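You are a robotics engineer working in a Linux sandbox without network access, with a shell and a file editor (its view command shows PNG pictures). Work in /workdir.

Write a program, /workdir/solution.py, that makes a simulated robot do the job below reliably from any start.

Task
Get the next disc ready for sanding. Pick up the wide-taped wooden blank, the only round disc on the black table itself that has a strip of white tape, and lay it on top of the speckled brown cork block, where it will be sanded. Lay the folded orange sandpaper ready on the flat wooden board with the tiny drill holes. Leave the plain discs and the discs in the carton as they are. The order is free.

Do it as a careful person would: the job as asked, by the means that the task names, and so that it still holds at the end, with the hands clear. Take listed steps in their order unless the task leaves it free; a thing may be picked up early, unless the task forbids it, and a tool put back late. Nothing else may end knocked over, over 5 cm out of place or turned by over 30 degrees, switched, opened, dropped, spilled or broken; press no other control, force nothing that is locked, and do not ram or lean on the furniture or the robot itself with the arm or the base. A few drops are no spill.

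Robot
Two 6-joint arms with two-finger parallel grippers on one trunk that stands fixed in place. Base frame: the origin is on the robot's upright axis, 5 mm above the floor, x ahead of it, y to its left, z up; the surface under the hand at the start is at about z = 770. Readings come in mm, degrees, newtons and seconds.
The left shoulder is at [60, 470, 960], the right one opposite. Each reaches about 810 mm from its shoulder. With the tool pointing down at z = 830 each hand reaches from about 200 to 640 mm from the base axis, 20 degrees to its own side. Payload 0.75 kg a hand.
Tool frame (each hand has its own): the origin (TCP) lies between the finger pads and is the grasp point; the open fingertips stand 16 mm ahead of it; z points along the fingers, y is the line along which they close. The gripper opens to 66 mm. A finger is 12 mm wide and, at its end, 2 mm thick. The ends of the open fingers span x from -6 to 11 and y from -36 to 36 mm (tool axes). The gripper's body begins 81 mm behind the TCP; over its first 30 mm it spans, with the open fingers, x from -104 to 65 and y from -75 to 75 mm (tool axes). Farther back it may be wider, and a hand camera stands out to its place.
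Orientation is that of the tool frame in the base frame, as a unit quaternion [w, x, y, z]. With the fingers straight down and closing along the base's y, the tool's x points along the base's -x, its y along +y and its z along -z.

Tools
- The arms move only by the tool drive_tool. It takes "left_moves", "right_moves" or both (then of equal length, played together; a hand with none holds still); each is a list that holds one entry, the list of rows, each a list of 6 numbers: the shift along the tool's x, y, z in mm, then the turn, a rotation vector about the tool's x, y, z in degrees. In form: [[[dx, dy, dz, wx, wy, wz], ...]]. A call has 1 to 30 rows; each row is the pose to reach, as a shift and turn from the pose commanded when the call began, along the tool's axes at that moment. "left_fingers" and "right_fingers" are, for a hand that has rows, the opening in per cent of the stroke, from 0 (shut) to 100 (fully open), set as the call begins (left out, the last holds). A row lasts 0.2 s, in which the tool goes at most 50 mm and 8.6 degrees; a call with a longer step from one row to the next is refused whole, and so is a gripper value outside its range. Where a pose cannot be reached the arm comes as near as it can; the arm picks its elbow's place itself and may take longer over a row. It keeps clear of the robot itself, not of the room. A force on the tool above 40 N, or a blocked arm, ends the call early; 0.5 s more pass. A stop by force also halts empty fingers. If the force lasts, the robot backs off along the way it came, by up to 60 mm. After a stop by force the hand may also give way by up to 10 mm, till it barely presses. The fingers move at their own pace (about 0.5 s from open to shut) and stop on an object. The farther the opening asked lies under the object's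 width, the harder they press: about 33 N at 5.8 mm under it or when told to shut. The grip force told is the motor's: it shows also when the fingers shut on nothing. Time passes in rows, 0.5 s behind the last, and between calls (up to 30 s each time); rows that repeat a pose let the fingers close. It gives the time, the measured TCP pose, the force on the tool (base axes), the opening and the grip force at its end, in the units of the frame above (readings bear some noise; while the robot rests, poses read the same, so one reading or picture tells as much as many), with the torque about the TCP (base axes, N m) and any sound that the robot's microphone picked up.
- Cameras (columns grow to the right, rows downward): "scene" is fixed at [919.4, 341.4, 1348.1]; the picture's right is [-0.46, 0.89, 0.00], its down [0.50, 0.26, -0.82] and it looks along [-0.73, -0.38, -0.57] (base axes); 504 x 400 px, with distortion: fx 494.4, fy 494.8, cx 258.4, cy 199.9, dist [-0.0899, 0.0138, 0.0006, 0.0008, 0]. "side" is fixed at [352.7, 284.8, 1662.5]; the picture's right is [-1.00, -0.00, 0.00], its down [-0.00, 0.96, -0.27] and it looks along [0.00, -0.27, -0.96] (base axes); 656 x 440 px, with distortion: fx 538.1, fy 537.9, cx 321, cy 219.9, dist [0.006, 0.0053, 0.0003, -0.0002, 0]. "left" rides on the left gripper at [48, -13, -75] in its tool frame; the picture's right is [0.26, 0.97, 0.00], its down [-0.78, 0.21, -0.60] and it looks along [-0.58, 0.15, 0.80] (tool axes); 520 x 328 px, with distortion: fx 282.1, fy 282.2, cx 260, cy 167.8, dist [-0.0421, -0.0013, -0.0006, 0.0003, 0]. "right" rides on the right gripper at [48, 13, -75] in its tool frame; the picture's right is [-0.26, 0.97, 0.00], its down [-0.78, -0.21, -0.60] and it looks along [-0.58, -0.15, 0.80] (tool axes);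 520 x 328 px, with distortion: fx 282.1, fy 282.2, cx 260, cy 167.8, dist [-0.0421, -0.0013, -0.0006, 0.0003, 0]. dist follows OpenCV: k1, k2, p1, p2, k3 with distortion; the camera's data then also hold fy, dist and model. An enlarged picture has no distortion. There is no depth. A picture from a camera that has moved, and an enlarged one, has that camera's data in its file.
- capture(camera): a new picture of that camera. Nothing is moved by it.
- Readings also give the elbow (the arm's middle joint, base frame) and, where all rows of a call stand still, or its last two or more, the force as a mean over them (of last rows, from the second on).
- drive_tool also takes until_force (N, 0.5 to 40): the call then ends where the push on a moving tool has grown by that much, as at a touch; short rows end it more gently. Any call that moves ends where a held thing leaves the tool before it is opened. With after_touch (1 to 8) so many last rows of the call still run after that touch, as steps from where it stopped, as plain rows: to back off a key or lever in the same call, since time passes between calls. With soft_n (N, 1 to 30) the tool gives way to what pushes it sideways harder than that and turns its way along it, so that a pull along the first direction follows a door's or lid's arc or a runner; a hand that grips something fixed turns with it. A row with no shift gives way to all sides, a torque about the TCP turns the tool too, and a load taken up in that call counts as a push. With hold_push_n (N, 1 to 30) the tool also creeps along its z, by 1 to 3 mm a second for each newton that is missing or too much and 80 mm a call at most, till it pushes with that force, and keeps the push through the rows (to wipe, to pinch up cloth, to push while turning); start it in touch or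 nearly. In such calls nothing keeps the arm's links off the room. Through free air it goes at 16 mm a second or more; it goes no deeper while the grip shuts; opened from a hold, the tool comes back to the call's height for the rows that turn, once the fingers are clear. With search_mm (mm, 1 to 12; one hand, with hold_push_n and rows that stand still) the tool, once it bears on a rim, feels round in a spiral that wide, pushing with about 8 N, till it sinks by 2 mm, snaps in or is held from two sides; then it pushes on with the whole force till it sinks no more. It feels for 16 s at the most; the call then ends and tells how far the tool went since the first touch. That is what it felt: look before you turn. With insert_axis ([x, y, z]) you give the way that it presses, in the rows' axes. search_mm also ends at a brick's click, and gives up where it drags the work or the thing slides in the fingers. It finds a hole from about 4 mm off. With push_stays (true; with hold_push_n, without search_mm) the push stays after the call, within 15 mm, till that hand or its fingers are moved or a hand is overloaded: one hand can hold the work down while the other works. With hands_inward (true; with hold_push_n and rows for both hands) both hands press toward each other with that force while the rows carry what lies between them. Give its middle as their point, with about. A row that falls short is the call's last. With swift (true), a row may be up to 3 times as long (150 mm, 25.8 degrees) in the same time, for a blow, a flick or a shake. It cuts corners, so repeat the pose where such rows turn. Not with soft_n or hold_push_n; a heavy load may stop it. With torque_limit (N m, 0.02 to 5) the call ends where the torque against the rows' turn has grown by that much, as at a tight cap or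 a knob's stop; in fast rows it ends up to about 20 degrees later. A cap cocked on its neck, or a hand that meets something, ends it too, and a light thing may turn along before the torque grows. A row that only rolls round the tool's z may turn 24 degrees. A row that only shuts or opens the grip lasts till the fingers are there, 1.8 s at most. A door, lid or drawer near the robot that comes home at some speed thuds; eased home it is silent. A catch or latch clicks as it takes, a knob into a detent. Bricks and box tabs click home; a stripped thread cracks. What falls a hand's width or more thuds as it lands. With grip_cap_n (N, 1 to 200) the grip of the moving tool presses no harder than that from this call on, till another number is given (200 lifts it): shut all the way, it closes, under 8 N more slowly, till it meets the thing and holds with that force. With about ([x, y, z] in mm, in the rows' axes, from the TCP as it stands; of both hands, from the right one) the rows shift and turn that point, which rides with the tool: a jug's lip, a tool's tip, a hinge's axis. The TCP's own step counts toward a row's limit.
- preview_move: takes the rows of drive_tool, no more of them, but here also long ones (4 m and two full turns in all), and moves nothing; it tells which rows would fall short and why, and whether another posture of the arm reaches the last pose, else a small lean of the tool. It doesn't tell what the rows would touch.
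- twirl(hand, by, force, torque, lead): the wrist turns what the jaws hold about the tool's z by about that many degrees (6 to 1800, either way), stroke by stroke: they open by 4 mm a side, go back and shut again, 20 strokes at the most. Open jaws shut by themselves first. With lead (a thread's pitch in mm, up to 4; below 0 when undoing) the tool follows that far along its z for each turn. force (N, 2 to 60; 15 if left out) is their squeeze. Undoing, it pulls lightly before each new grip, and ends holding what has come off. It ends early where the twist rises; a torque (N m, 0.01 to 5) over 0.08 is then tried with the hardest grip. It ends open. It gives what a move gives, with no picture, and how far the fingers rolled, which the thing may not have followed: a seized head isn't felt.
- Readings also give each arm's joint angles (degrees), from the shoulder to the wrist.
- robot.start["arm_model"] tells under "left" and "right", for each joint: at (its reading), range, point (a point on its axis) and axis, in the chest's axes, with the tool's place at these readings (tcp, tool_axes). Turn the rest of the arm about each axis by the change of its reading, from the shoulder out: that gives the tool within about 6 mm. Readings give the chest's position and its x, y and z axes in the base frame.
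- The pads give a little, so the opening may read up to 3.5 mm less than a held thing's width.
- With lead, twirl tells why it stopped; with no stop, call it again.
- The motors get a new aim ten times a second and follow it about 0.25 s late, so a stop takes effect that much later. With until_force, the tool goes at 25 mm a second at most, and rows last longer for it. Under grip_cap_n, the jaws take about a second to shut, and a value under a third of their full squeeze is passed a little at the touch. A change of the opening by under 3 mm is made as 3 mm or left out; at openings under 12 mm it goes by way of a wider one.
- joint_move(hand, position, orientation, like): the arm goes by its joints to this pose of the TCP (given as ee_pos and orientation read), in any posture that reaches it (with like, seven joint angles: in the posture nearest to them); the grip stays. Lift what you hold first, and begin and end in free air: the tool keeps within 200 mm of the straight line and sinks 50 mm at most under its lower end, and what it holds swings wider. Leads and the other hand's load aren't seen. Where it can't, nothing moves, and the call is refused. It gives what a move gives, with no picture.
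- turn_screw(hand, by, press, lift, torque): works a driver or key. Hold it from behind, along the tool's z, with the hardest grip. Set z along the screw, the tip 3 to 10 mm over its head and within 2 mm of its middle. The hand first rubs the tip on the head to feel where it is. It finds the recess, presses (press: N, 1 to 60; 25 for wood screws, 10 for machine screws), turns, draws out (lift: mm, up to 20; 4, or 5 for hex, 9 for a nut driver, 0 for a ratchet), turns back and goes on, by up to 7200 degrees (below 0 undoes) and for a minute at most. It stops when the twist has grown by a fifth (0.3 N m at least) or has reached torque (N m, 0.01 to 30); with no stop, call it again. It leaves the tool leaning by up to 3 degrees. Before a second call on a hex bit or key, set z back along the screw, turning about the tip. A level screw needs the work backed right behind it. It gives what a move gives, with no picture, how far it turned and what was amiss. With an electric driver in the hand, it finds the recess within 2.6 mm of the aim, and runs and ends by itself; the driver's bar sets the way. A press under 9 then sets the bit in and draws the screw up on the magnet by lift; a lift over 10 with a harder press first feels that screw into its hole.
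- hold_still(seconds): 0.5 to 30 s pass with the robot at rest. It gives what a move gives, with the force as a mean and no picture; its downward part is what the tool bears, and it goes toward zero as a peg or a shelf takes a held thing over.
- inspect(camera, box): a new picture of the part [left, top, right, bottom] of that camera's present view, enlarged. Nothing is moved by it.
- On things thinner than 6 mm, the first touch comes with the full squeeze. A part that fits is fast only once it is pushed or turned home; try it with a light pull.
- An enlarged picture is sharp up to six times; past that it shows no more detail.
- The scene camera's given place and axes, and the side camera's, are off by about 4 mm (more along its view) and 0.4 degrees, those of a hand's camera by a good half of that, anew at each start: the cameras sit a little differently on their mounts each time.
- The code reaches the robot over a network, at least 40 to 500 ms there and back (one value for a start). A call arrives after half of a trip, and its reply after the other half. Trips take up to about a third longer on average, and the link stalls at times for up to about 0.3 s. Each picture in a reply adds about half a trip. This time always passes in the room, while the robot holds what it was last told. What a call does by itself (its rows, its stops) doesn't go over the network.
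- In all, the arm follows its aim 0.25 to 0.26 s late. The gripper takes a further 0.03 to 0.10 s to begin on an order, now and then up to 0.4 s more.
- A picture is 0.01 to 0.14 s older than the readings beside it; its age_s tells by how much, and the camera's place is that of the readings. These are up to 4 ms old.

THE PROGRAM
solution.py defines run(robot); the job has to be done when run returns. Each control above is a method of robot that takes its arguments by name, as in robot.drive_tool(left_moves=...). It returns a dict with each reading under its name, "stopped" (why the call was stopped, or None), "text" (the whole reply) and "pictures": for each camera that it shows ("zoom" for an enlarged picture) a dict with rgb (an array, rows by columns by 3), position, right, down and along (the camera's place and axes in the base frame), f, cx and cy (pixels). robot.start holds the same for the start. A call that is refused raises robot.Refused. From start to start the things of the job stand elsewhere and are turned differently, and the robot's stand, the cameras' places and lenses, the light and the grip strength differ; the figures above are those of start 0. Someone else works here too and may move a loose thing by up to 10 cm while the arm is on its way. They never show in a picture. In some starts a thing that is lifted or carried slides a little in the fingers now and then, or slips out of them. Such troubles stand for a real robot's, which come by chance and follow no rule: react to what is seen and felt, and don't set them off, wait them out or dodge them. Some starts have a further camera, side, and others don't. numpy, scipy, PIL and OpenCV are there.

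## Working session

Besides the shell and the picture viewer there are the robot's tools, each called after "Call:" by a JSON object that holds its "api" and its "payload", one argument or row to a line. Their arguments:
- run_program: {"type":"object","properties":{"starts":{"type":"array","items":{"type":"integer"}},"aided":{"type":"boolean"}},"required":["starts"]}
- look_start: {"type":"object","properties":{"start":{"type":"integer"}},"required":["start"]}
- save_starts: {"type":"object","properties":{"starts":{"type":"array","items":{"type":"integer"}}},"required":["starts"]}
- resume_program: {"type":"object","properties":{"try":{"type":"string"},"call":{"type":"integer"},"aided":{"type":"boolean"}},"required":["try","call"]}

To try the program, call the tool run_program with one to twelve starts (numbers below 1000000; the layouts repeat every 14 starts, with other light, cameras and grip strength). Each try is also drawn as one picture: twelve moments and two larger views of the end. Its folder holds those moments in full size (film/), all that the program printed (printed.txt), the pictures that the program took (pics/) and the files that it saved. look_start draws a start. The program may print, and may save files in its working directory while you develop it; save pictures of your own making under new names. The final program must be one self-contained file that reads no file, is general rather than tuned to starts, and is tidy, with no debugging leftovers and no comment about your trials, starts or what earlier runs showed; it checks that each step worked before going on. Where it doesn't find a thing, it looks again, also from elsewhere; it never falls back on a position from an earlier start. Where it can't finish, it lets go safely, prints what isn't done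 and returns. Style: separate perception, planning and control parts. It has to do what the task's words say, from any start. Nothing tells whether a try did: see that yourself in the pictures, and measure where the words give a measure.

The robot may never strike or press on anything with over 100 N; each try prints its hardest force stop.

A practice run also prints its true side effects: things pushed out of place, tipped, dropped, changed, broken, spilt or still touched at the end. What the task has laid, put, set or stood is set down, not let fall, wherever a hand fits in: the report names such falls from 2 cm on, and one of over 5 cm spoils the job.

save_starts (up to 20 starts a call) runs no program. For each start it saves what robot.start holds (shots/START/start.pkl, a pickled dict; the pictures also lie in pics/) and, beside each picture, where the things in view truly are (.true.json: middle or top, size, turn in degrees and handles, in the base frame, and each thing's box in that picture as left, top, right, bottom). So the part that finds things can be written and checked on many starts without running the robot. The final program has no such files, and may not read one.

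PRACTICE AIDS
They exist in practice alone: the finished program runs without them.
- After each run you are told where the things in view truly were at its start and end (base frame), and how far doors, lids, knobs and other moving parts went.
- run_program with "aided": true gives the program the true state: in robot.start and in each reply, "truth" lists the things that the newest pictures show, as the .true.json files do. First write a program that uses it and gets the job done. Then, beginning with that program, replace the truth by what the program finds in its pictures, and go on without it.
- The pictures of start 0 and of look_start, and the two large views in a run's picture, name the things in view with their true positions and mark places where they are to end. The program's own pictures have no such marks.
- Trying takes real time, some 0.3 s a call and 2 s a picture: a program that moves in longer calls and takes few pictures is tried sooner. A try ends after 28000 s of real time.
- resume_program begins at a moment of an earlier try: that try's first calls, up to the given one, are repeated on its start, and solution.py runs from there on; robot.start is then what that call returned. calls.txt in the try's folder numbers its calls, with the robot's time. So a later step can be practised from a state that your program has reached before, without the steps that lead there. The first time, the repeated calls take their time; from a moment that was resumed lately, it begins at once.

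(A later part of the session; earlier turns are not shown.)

Call:
{"api": "run_program", "payload": {
  "starts": [595630,278209,725902,89995,134320,174123,672440]
}}

```text
start 595630: the program ran to its end; ended at 86 s after 53 calls; force stops 0; side effects: none; picture: runs/020_start595630/film.png
truly, at the start (base frame, mm): wide-taped wooden blank middle [384.0, 13.0, 771.0], turned -92.0 degrees; sanding block middle [403.0, 264.0, 785.0], turned -33.0 degrees; folded sandpaper middle [540.0, -79.0, 780.0], its own corners [[504.0, -59.0, 770.0], [506.0, -67.0, 801.0], [569.0, -56.0, 801.0], [567.0, -48.0, 770.0]], 53% lying open; scrap backing board top [406.0, -96.0, 788.0], turned 73.0 degrees; white tape strip middle [468.0, -251.0, 851.0], turned -24.0 degrees; narrow-taped wooden blank middle [471.0, -259.0, 847.0], turned -90.0 degrees; wooden key fob middle [435.0, -273.0, 835.0], turned -75.0 degrees; wooden blank middle [469.0, -220.0, 824.0], turned 7.0 degrees; wooden blank middle [457.0, -221.0, 815.0], turned 94.0 degrees; wooden blank middle [477.0, -270.0, 841.0], turned -52.0 degrees; wooden blank middle [486.0, -264.0, 842.0], turned -19.0 degrees; wooden blank middle [517.0, -238.0, 845.0], turned 118.0 degrees; wooden blank middle [479.0, -232.0, 813.0], turned 2.0 degrees; wooden blank middle [433.0, -224.0, 790.0], turned 81.0 degrees; wooden blank middle [498.0, -266.0, 841.0], turned 46.0 degrees; wooden blank middle [509.0, -258.0, 843.0], turned -15.0 degrees
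truly, at the end (base frame, mm): wide-taped wooden blank middle [401.0, 261.0, 801.0], turned -99.0 degrees; sanding block middle [400.0, 262.0, 785.0], turned -32.0 degrees; folded sandpaper middle [406.0, -97.0, 798.0], its own corners [[383.0, -63.0, 788.0], [381.0, -71.0, 819.0], [442.0, -89.0, 819.0], [444.0, -81.0, 788.0]], 53% lying open; scrap backing board top [406.0, -96.0, 788.0], turned 73.0 degrees; drill battery middle [305.0, 497.0, 806.0], turned -92.0 degrees; cordless drill middle [397.0, 463.0, 809.0], turned -92.0 degrees; drill trigger middle [428.0, 490.0, 807.0], slid to -0.0 (shut 0.0, open 8.0); black cash book cover middle [375.0, 520.0, 777.0], turned to -0.0 degrees (shut 0.0, open 175.0); drill direction switch middle [440.0, 468.0, 810.0], slid to 3.0 (shut -3.0, open 3.0); black cash book middle [375.0, 519.0, 774.0], turned -92.0 degrees; drill torque collar middle [478.0, 505.0, 807.0], turned to 288.0 degrees (shut 0.0, open 288.0); patterned exercise book cover middle [450.0, 514.0, 781.0], turned to -0.0 degrees (shut 0.0, open 175.0); patterned exercise book middle [450.0, 512.0, 779.0], turned -89.0 degrees; chuck sleeve middle [485.0, 536.0, 807.0], turned to 0.0 degrees (shut 0.0, open 180.0); drill chuck middle [486.0, 539.0, 807.0], turned to 0.0 degrees (shut 0.0, open 360.0); wooden key fob middle [435.0, -273.0, 835.0], turned -75.0 degrees
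truly, parts that move: drill trigger slides from 0 (shut) to 8 (open) mm: -0 at the start, -0 to -0 on the way, -0 at the end; black cash book cover turns from 0 (shut) to 175 (open) degrees: -0 at the start, -0 to -0 on the way, -0 at the end; drill direction switch slides from -3 (shut) to 3 (open) mm: 3 at the start, 3 to 3 on the way, 3 at the end; drill torque collar turns from 0 (shut) to 288 (open) degrees: 288 at the start, 288 to 288 on the way, 288 at the end; patterned exercise book cover turns from 0 (shut) to 175 (open) degrees: -0 at the start, -0 to -0 on the way, -0 at the end; chuck sleeve turns from 0 (shut) to 180 (open) degrees: 0 at the start, 0 to 0 on the way, 0 at the end; drill chuck turns from 0 (shut) to 360 (open) degrees: 0 at the start, 0 to 0 on the way, 0 at the end; drill speed slider slides from 0 (shut) to 10 (open) mm: 0 at the start, 0 to 0 on the way, 0 at the end
Done: the taped disc lies on the cork block and the sandpaper on the drilled board.

start 278209: the program ran to its end; ended at 91 s after 53 calls; force stops 0; side effects: none; picture: runs/020_start278209/film.png
truly, at the start (base frame, mm): wide-taped wooden blank middle [409.0, 27.0, 767.0], turned -96.0 degrees; sanding block middle [306.0, 34.0, 781.0], turned -25.0 degrees; folded sandpaper middle [559.0, -75.0, 776.0], its own corners [[524.0, -52.0, 766.0], [525.0, -61.0, 797.0], [589.0, -54.0, 797.0], [588.0, -45.0, 766.0]], 53% lying open; scrap backing board top [311.0, -84.0, 784.0], turned -9.0 degrees; white tape strip middle [475.0, -241.0, 847.0], turned -28.0 degrees; wooden key fob middle [441.0, -261.0, 830.0], turned -79.0 degrees; scrap backing board middle [311.0, -84.0, 775.0], turned -9.0 degrees; narrow-taped wooden blank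 middle [478.0, -249.0, 843.0], turned -93.0 degrees; wooden blank middle [467.0, -210.0, 811.0], turned 90.0 degrees; wooden blank middle [479.0, -211.0, 820.0], turned 3.0 degrees; wooden blank middle [483.0, -261.0, 837.0], turned -56.0 degrees; wooden blank middle [443.0, -212.0, 786.0], turned 77.0 degrees; wooden blank middle [492.0, -256.0, 838.0], turned -23.0 degrees; shrink-wrapped fob pack middle [435.0, -261.0, 798.0], turned -93.0 degrees; wooden blank middle [505.0, -258.0, 837.0], turned 42.0 degrees; wooden blank middle [506.0, -243.0, 826.0], turned -37.0 degrees
truly, at the end (base frame, mm): wide-taped wooden blank middle [306.0, 35.0, 797.0], turned -91.0 degrees; sanding block middle [307.0, 37.0, 781.0], turned -23.0 degrees; folded sandpaper middle [312.0, -83.0, 794.0], its own corners [[288.0, -117.0, 784.0], [297.0, -116.0, 815.0], [292.0, -52.0, 815.0], [283.0, -53.0, 784.0]], 53% lying open; scrap backing board top [311.0, -84.0, 784.0], turned -9.0 degrees; drill battery middle [361.0, 515.0, 801.0], turned -96.0 degrees; cordless drill middle [451.0, 475.0, 805.0], turned -96.0 degrees; black cash book cover middle [433.0, 535.0, 773.0], turned to -0.0 degrees (shut 0.0, open 175.0); black cash book middle [433.0, 533.0, 770.0], turned -95.0 degrees; drill trigger middle [483.0, 501.0, 803.0], slid to -0.0 (shut 0.0, open 8.0); drill direction switch middle [494.0, 478.0, 806.0], slid to 3.0 (shut -3.0, open 3.0); wooden key fob middle [441.0, -261.0, 830.0], turned -79.0 degrees; shrink-wrapped fob pack middle [435.0, -261.0, 798.0], turned -93.0 degrees; wooden blank middle [483.0, -261.0, 837.0], turned -56.0 degrees; narrow-taped wooden blank middle [478.0, -249.0, 843.0], turned -93.0 degrees; white tape strip middle [475.0, -241.0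, 847.0], turned -28.0 degrees; drill torque collar middle [535.0, 513.0, 803.0], turned to 288.0 degrees (shut 0.0, open 288.0)
truly, parts that move: black cash book cover turns from 0 (shut) to 175 (open) degrees: -0 at the start, -0 to -0 on the way, -0 at the end; drill trigger slides from 0 (shut) to 8 (open) mm: -0 at the start, -0 to -0 on the way, -0 at the end; drill direction switch slides from -3 (shut) to 3 (open) mm: 3 at the start, 3 to 3 on the way, 3 at the end; drill torque collar turns from 0 (shut) to 288 (open) degrees: 288 at the start, 288 to 288 on the way, 288 at the end
Done: the taped disc lies on the cork block and the sandpaper on the drilled board.

start 725902: the program ran to its end; ended at 92 s after 53 calls; force stops 0; side effects: none; picture: runs/020_start725902/film.png
truly, at the start (base frame, mm): wide-taped wooden blank middle [367.0, -37.0, 777.0], turned -90.0 degrees; sanding block middle [281.0, 70.0, 791.0], turned 124.0 degrees; folded sandpaper middle [526.0, -124.0, 786.0], its own corners [[490.0, -105.0, 776.0], [491.0, -113.0, 807.0], [554.0, -100.0, 807.0], [552.0, -92.0, 776.0]], 53% lying open; scrap backing board top [403.0, -142.0, 794.0], turned 103.0 degrees; white tape strip middle [459.0, -298.0, 856.0], turned -22.0 degrees; wooden key fob middle [428.0, -321.0, 840.0], turned -73.0 degrees; narrow-taped wooden blank middle [463.0, -305.0, 853.0], turned -88.0 degrees; wooden blank middle [469.0, -317.0, 847.0], turned -50.0 degrees; wooden blank middle [460.0, -267.0, 830.0], turned 9.0 degrees; wooden blank middle [478.0, -311.0, 848.0], turned -17.0 degrees; wooden blank middle [448.0, -268.0, 821.0], turned 96.0 degrees; wooden blank middle [491.0, -312.0, 846.0], turned 48.0 degrees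; shrink-wrapped fob pack middle [422.0, -321.0, 808.0], turned -88.0 degrees; wooden blank middle [501.0, -303.0, 848.0], turned -13.0 degrees; wooden blank middle [509.0, -283.0, 851.0], turned 120.0 degrees; wooden blank middle [470.0, -278.0, 818.0], turned 4.0 degrees
truly, at the end (base frame, mm): wide-taped wooden blank middle [278.0, 72.0, 807.0], turned -86.0 degrees; sanding block middle [277.0, 70.0, 791.0], turned 124.0 degrees; folded sandpaper middle [406.0, -143.0, 804.0], its own corners [[368.0, -126.0, 794.0], [370.0, -134.0, 825.0], [432.0, -118.0, 825.0], [430.0, -110.0, 794.0]], 53% lying open; scrap backing board top [403.0, -142.0, 794.0], turned 103.0 degrees; drill battery middle [271.0, 444.0, 811.0], turned -90.0 degrees; cordless drill middle [364.0, 413.0, 815.0], turned -90.0 degrees; drill trigger middle [394.0, 441.0, 812.0], slid to -0.0 (shut 0.0, open 8.0); black cash book cover middle [340.0, 470.0, 783.0], turned to -0.0 degrees (shut 0.0, open 175.0); black cash book middle [340.0, 468.0, 780.0], turned -90.0 degrees; drill direction switch middle [407.0, 420.0, 816.0], slid to 3.0 (shut -3.0, open 3.0); drill torque collar middle [444.0, 458.0, 813.0], turned to 288.0 degrees (shut 0.0, open 288.0); chuck sleeve middle [449.0, 489.0, 813.0], turned to 0.0 degrees (shut 0.0, open 180.0); wooden key fob middle [428.0, -321.0, 840.0], turned -73.0 degrees; patterned exercise book cover middle [416.0, 466.0, 787.0], turned to -0.0 degrees (shut 0.0, open 175.0); patterned exercise book middle [416.0, 464.0, 785.0], turned -87.0 degrees; stapled order booklet middle [423.0, 437.0, 776.0], turned -84.0 degrees
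truly, parts that move: drill trigger slides from 0 (shut) to 8 (open) mm: -0 at the start, -0 to -0 on the way, -0 at the end; black cash book cover turns from 0 (shut) to 175 (open) degrees: -0 at the start, -0 to -0 on the way, -0 at the end; drill direction switch slides from -3 (shut) to 3 (open) mm: 3 at the start, 3 to 3 on the way, 3 at the end; drill torque collar turns from 0 (shut) to 288 (open) degrees: 288 at the start, 288 to 288 on the way, 288 at the end; chuck sleeve turns from 0 (shut) to 180 (open) degrees: 0 at the start, 0 to 0 on the way, 0 at the end; patterned exercise book cover turns from 0 (shut) to 175 (open) degrees: -0 at the start, -0 to -0 on the way, -0 at the end
Done: the taped disc lies on the cork block and the sandpaper on the drilled board.

start 89995: the program ran to its end; ended at 86 s after 53 calls; force stops 0; side effects: none; picture: runs/020_start89995/film.png
truly, at the start (base frame, mm): wide-taped wooden blank middle [424.0, -6.0, 782.0], turned -86.0 degrees; sanding block middle [339.0, 106.0, 795.0], turned 118.0 degrees; folded sandpaper middle [589.0, -82.0, 790.0], its own corners [[551.0, -65.0, 781.0], [553.0, -73.0, 812.0], [615.0, -56.0, 812.0], [613.0, -48.0, 781.0]], 53% lying open; scrap backing board top [375.0, -125.0, 798.0], turned 85.0 degrees; white tape strip middle [421.0, -4.0, 784.0], turned -82.0 degrees; scrap backing board middle [375.0, -125.0, 789.0], turned 85.0 degrees; sanded wooden disc middle [554.0, 140.0, 785.0], turned -86.0 degrees; sanded wooden disc middle [547.0, 156.0, 782.0], turned -86.0 degrees; sanded wooden disc middle [553.0, 170.0, 789.0], turned -86.0 degrees; sanded wooden disc middle [569.0, 164.0, 792.0], turned -86.0 degrees; sanded wooden disc middle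 [575.0, 118.0, 786.0], turned -87.0 degrees; sanded wooden disc middle [559.0, 189.0, 785.0], turned -86.0 degrees; wooden blank middle [567.0, -35.0, 782.0], turned -66.0 degrees; sanded wooden disc middle [611.0, 152.0, 788.0], turned -86.0 degrees; sanded wooden disc middle [599.0, 185.0, 782.0], turned -86.0 degrees; sanded wooden disc middle [610.0, 179.0, 785.0], turned -86.0 degrees
truly, at the end (base frame, mm): wide-taped wooden blank middle [340.0, 108.0, 812.0], turned -88.0 degrees; sanding block middle [342.0, 110.0, 795.0], turned 118.0 degrees; folded sandpaper middle [373.0, -130.0, 808.0], its own corners [[349.0, -96.0, 799.0], [347.0, -105.0, 830.0], [409.0, -120.0, 830.0], [411.0, -112.0, 799.0]], 53% lying open; scrap backing board top [375.0, -125.0, 798.0], turned 85.0 degrees; drill battery middle [296.0, 467.0, 816.0], turned -86.0 degrees; cordless drill middle [392.0, 443.0, 820.0], turned -86.0 degrees; drill trigger middle [419.0, 473.0, 817.0], slid to -0.0 (shut 0.0, open 8.0); black cash book cover middle [363.0, 498.0, 788.0], turned to -0.0 degrees (shut 0.0, open 175.0); black cash book middle [364.0, 497.0, 785.0], turned -86.0 degrees; drill direction switch middle [434.0, 453.0, 820.0], slid to 3.0 (shut -3.0, open 3.0); drill torque collar middle [468.0, 494.0, 818.0], turned to 288.0 degrees (shut 0.0, open 288.0); patterned exercise book cover middle [439.0, 499.0, 792.0], turned to -0.0 degrees (shut 0.0, open 175.0); patterned exercise book middle [439.0, 497.0, 790.0], turned -83.0 degrees; chuck sleeve middle [471.0, 524.0, 818.0], turned to 0.0 degrees (shut 0.0, open 180.0); stapled order booklet middle [448.0, 471.0, 781.0], turned -80.0 degrees; drill speed slider middle [495.0, 453.0, 818.0], slid to 0.0 (shut 0.0,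 open 10.0)
truly, parts that move: drill trigger slides from 0 (shut) to 8 (open) mm: -0 at the start, -0 to -0 on the way, -0 at the end; black cash book cover turns from 0 (shut) to 175 (open) degrees: -0 at the start, -0 to -0 on the way, -0 at the end; drill torque collar turns from 0 (shut) to 288 (open) degrees: 288 at the start, 288 to 288 on the way, 288 at the end; patterned exercise book cover turns from 0 (shut) to 175 (open) degrees: -0 at the start, -0 to -0 on the way, -0 at the end; chuck sleeve turns from 0 (shut) to 180 (open) degrees: 0 at the start, 0 to 0 on the way, 0 at the end; drill speed slider slides from 0 (shut) to 10 (open) mm: 0 at the start, 0 to 0 on the way, 0 at the end; drill direction switch slides from -3 (shut) to 3 (open) mm: 3 at the start, 3 to 3 on the way, 3 at the end
Done: the taped disc lies on the cork block and the sandpaper on the drilled board.

start 134320: the program ran to its end; ended at 84 s after 54 calls; force stops 0; side effects: none; picture: runs/020_start134320/film.png
truly, at the start (base frame, mm): wide-taped wooden blank middle [407.0, 86.0, 777.0], turned -84.0 degrees; sanding block middle [361.0, 173.0, 790.0], turned -119.0 degrees; folded sandpaper middle [575.0, 17.0, 785.0], its own corners [[536.0, 32.0, 775.0], [539.0, 24.0, 806.0], [600.0, 44.0, 806.0], [597.0, 52.0, 775.0]], 53% lying open; scrap backing board top [374.0, -1.0, 793.0], turned 16.0 degrees; scrap backing board middle [374.0, -1.0, 784.0], turned 16.0 degrees; white tape strip middle [527.0, -163.0, 856.0], turned -16.0 degrees; wooden key fob middle [498.0, -190.0, 840.0], turned -67.0 degrees; wooden blank middle [524.0, -133.0, 829.0], turned 15.0 degrees; wooden blank middle [512.0, -134.0, 820.0], turned 102.0 degrees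; narrow-taped wooden blank middle [531.0, -170.0, 852.0], turned -82.0 degrees; wooden blank middle [538.0, -181.0, 846.0], turned -44.0 degrees; wooden blank middle [547.0, -174.0, 847.0], turned -11.0 degrees; shrink-wrapped fob pack middle [491.0, -190.0, 807.0], turned -82.0 degrees; white tape strip middle [404.0, 88.0, 778.0], turned -80.0 degrees; wooden blank middle [574.0, -143.0, 851.0], turned 126.0 degrees; wooden blank middle [557.0, -159.0, 835.0], turned -25.0 degrees
truly, at the end (base frame, mm): wide-taped wooden blank middle [362.0, 174.0, 807.0], turned -81.0 degrees; sanding block middle [361.0, 173.0, 790.0], turned -119.0 degrees; folded sandpaper middle [373.0, 3.0, 803.0], its own corners [[361.0, 43.0, 793.0], [357.0, 36.0, 824.0], [409.0, -1.0, 824.0], [414.0, 6.0, 793.0]], 53% lying open; scrap backing board top [374.0, -1.0, 793.0], turned 16.0 degrees; drill battery middle [262.0, 555.0, 811.0], turned -84.0 degrees; cordless drill middle [358.0, 534.0, 814.0], turned -84.0 degrees; drill direction switch middle [400.0, 545.0, 815.0], slid to 3.0 (shut -3.0, open 3.0); drill trigger middle [385.0, 565.0, 812.0], slid to -0.0 (shut 0.0, open 8.0); black cash book cover middle [328.0, 588.0, 782.0], turned to -0.0 degrees (shut 0.0, open 175.0); black cash book middle [328.0, 587.0, 779.0], turned -84.0 degrees; drill torque collar middle [433.0, 587.0, 812.0], turned to 288.0 degrees (shut 0.0, open 288.0); drill speed slider middle [461.0, 548.0, 813.0], slid to 0.0 (shut 0.0, open 10.0); patterned exercise book cover middle [404.0, 592.0, 786.0], turned to -0.0 degrees (shut 0.0, open 175.0); patterned exercise book middle [404.0, 590.0, 784.0], turned -81.0 degrees; stapled order booklet middle [413.0, 564.0, 776.0], turned -78.0 degrees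; small tape roll middle [501.0, 467.0, 784.0], turned -84.0 degrees
truly, parts that move: drill direction switch slides from -3 (shut) to 3 (open) mm: 3 at the start, 3 to 3 on the way, 3 at the end; drill trigger slides from 0 (shut) to 8 (open) mm: -0 at the start, -0 to -0 on the way, -0 at the end; black cash book cover turns from 0 (shut) to 175 (open) degrees: -0 at the start, -0 to -0 on the way, -0 at the end; drill torque collar turns from 0 (shut) to 288 (open) degrees: 288 at the start, 288 to 288 on the way, 288 at the end; drill speed slider slides from 0 (shut) to 10 (open) mm: 0 at the start, 0 to 0 on the way, 0 at the end; patterned exercise book cover turns from 0 (shut) to 175 (open) degrees: -0 at the start, -0 to -0 on the way, -0 at the end; chuck sleeve turns from 0 (shut) to 180 (open) degrees: 0 at the start, 0 to 0 on the way, 0 at the end
Done: the taped disc lies on the cork block and the sandpaper on the drilled board.

start 174123: the program ran to its end; ended at 96 s after 53 calls; force stops 0; side effects: none; picture: runs/020_start174123/film.png
truly, at the start (base frame, mm): wide-taped wooden blank middle [378.0, 41.0, 782.0], turned -89.0 degrees; sanding block middle [390.0, 158.0, 796.0], turned -57.0 degrees; folded sandpaper middle [539.0, -42.0, 791.0], its own corners [[502.0, -24.0, 781.0], [504.0, -32.0, 812.0], [566.0, -18.0, 812.0], [564.0, -10.0, 781.0]], 53% lying open; scrap backing board top [323.0, -97.0, 799.0], turned 82.0 degrees; white tape strip middle [475.0, -217.0, 862.0], turned -21.0 degrees; wooden key fob middle [444.0, -242.0, 846.0], turned -72.0 degrees; scrap backing board middle [323.0, -97.0, 790.0], turned 82.0 degrees; narrow-taped wooden blank middle [479.0, -225.0, 858.0], turned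 -87.0 degrees; wooden blank middle [475.0, -187.0, 835.0], turned 10.0 degrees; wooden blank middle [485.0, -236.0, 852.0], turned -49.0 degrees; shrink-wrapped fob pack middle [437.0, -242.0, 813.0], turned -87.0 degrees; wooden blank middle [494.0, -230.0, 853.0], turned -16.0 degrees; wooden blank middle [506.0, -231.0, 852.0], turned 49.0 degrees; wooden blank middle [506.0, -216.0, 841.0], turned -30.0 degrees; wooden blank middle [524.0, -202.0, 856.0], turned 121.0 degrees; wooden blank middle [517.0, -222.0, 854.0], turned -12.0 degrees
truly, at the end (base frame, mm): wide-taped wooden blank middle [391.0, 156.0, 812.0], turned -85.0 degrees; sanding block middle [390.0, 157.0, 796.0], turned -57.0 degrees; folded sandpaper middle [322.0, -95.0, 809.0], its own corners [[301.0, -59.0, 799.0], [298.0, -67.0, 830.0], [358.0, -89.0, 830.0], [361.0, -81.0, 799.0]], 53% lying open; scrap backing board top [323.0, -97.0, 799.0], turned 82.0 degrees; drill battery middle [274.0, 521.0, 817.0], turned -89.0 degrees; cordless drill middle [368.0, 491.0, 820.0], turned -89.0 degrees; drill trigger middle [397.0, 520.0, 818.0], slid to -0.0 (shut 0.0, open 8.0); black cash book cover middle [342.0, 548.0, 788.0], turned to -0.0 degrees (shut 0.0, open 175.0); black cash book middle [342.0, 547.0, 785.0], turned -89.0 degrees; drill torque collar middle [446.0, 538.0, 818.0], turned to 288.0 degrees (shut 0.0, open 288.0); patterned exercise book cover middle [418.0, 545.0, 792.0], turned to -0.0 degrees (shut 0.0, open 175.0); patterned exercise book middle [418.0, 543.0, 790.0], turned -86.0 degrees; stapled order booklet middle [425.0, 517.0, 782.0], turned -83.0 degrees; wooden key fob middle [444.0, -242.0, 846.0], turned -72.0 degrees; paper receipt middle [497.0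, 551.0, 793.0], its own corners [[474.0, 593.0, 793.0], [475.0, 508.0, 792.0], [521.0, 509.0, 792.0], [520.0, 594.0, 793.0]], 100% lying open; small tape roll middle [504.0, 413.0, 790.0], turned -89.0 degrees
truly, parts that move: drill trigger slides from 0 (shut) to 8 (open) mm: -0 at the start, -0 to -0 on the way, -0 at the end; black cash book cover turns from 0 (shut) to 175 (open) degrees: -0 at the start, -0 to -0 on the way, -0 at the end; drill torque collar turns from 0 (shut) to 288 (open) degrees: 288 at the start, 288 to 288 on the way, 288 at the end; patterned exercise book cover turns from 0 (shut) to 175 (open) degrees: -0 at the start, -0 to -0 on the way, -0 at the end
Done: the taped disc lies on the cork block and the sandpaper on the drilled board.

start 672440: the program ran to its end; ended at 88 s after 55 calls; force stops 0; side effects: none; picture: runs/020_start672440/film.png
truly, at the start (base frame, mm): wide-taped wooden blank middle [437.0, -64.0, 783.0], turned -85.0 degrees; sanding block middle [452.0, 195.0, 797.0], turned -29.0 degrees; folded sandpaper middle [604.0, -137.0, 792.0], its own corners [[565.0, -121.0, 782.0], [568.0, -129.0, 813.0], [629.0, -110.0, 813.0], [627.0, -102.0, 782.0]], 53% lying open; scrap backing board top [353.0, -110.0, 800.0], turned -76.0 degrees; scrap backing board middle [353.0, -110.0, 791.0], turned -76.0 degrees; cordless drill middle [396.0, 384.0, 821.0], turned -85.0 degrees; drill battery middle [300.0, 407.0, 818.0], turned -85.0 degrees; sanded wooden disc middle [563.0, 115.0, 790.0], turned -85.0 degrees; sanded wooden disc middle [557.0, 101.0, 783.0], turned -85.0 degrees; white tape strip middle [434.0, -62.0, 785.0], turned -81.0 degrees; sanded wooden disc middle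 [569.0, 134.0, 786.0], turned -85.0 degrees; sanded wooden disc middle [564.0, 84.0, 787.0], turned -85.0 degrees; sanded wooden disc middle [579.0, 108.0, 793.0], turned -85.0 degrees; small tape roll middle [537.0, 315.0, 791.0], turned 95.0 degrees; sanded wooden disc middle [586.0, 63.0, 788.0], turned -86.0 degrees; black cash book cover middle [367.0, 439.0, 789.0], turned to -0.0 degrees (shut 0.0, open 175.0)
truly, at the end (base frame, mm): wide-taped wooden blank middle [455.0, 195.0, 813.0], turned -82.0 degrees; sanding block middle [454.0, 195.0, 797.0], turned -29.0 degrees; folded sandpaper middle [354.0, -117.0, 810.0], its own corners [[329.0, -84.0, 800.0], [327.0, -93.0, 831.0], [390.0, -108.0, 831.0], [392.0, -100.0, 800.0]], 53% lying open; scrap backing board top [353.0, -110.0, 800.0], turned -76.0 degrees; drill battery middle [300.0, 407.0, 818.0], turned -85.0 degrees; black cash book cover middle [367.0, 439.0, 789.0], turned to -0.0 degrees (shut 0.0, open 175.0); black cash book middle [367.0, 437.0, 786.0], turned -85.0 degrees; cordless drill middle [396.0, 384.0, 821.0], turned -85.0 degrees; drill torque collar middle [471.0, 436.0, 819.0], turned to 288.0 degrees (shut 0.0, open 288.0); chuck sleeve middle [474.0, 467.0, 819.0], turned to 0.0 degrees (shut 0.0, open 180.0); patterned exercise book cover middle [443.0, 441.0, 793.0], turned to -0.0 degrees (shut 0.0, open 175.0); patterned exercise book middle [443.0, 440.0, 791.0], turned -82.0 degrees; stapled order booklet middle [452.0, 413.0, 783.0], turned -79.0 degrees; wooden key fob middle [522.0, -342.0, 847.0], turned -68.0 degrees; paper receipt middle [521.0, 453.0, 794.0], its own corners [[495.0, 493.0, 794.0], [502.0, 408.0, 793.0], [548.0, 412.0, 793.0], [541.0, 497.0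, 794.0]], 100% lying open; shrink-wrapped fob pack middle [516.0, -342.0, 814.0], turned -83.0 degrees
truly, parts that move: black cash book cover turns from 0 (shut) to 175 (open) degrees: -0 at the start, -0 to -0 on the way, -0 at the end; drill torque collar turns from 0 (shut) to 288 (open) degrees: 288 at the start, 288 to 288 on the way, 288 at the end; chuck sleeve turns from 0 (shut) to 180 (open) degrees: 0 at the start, 0 to 0 on the way, 0 at the end; patterned exercise book cover turns from 0 (shut) to 175 (open) degrees: -0 at the start, -0 to -0 on the way, -0 at the end; drill trigger slides from 0 (shut) to 8 (open) mm: -0 at the start, -0 to -0 on the way, -0 at the end; drill direction switch slides from -3 (shut) to 3 (open) mm: 3 at the start, 3 to 3 on the way, 3 at the end; drill speed slider slides from 0 (shut) to 10 (open) mm: 0 at the start, 0 to 0 on the way, 0 at the end
Done: the taped disc lies on the cork block and the sandpaper on the drilled board.
```

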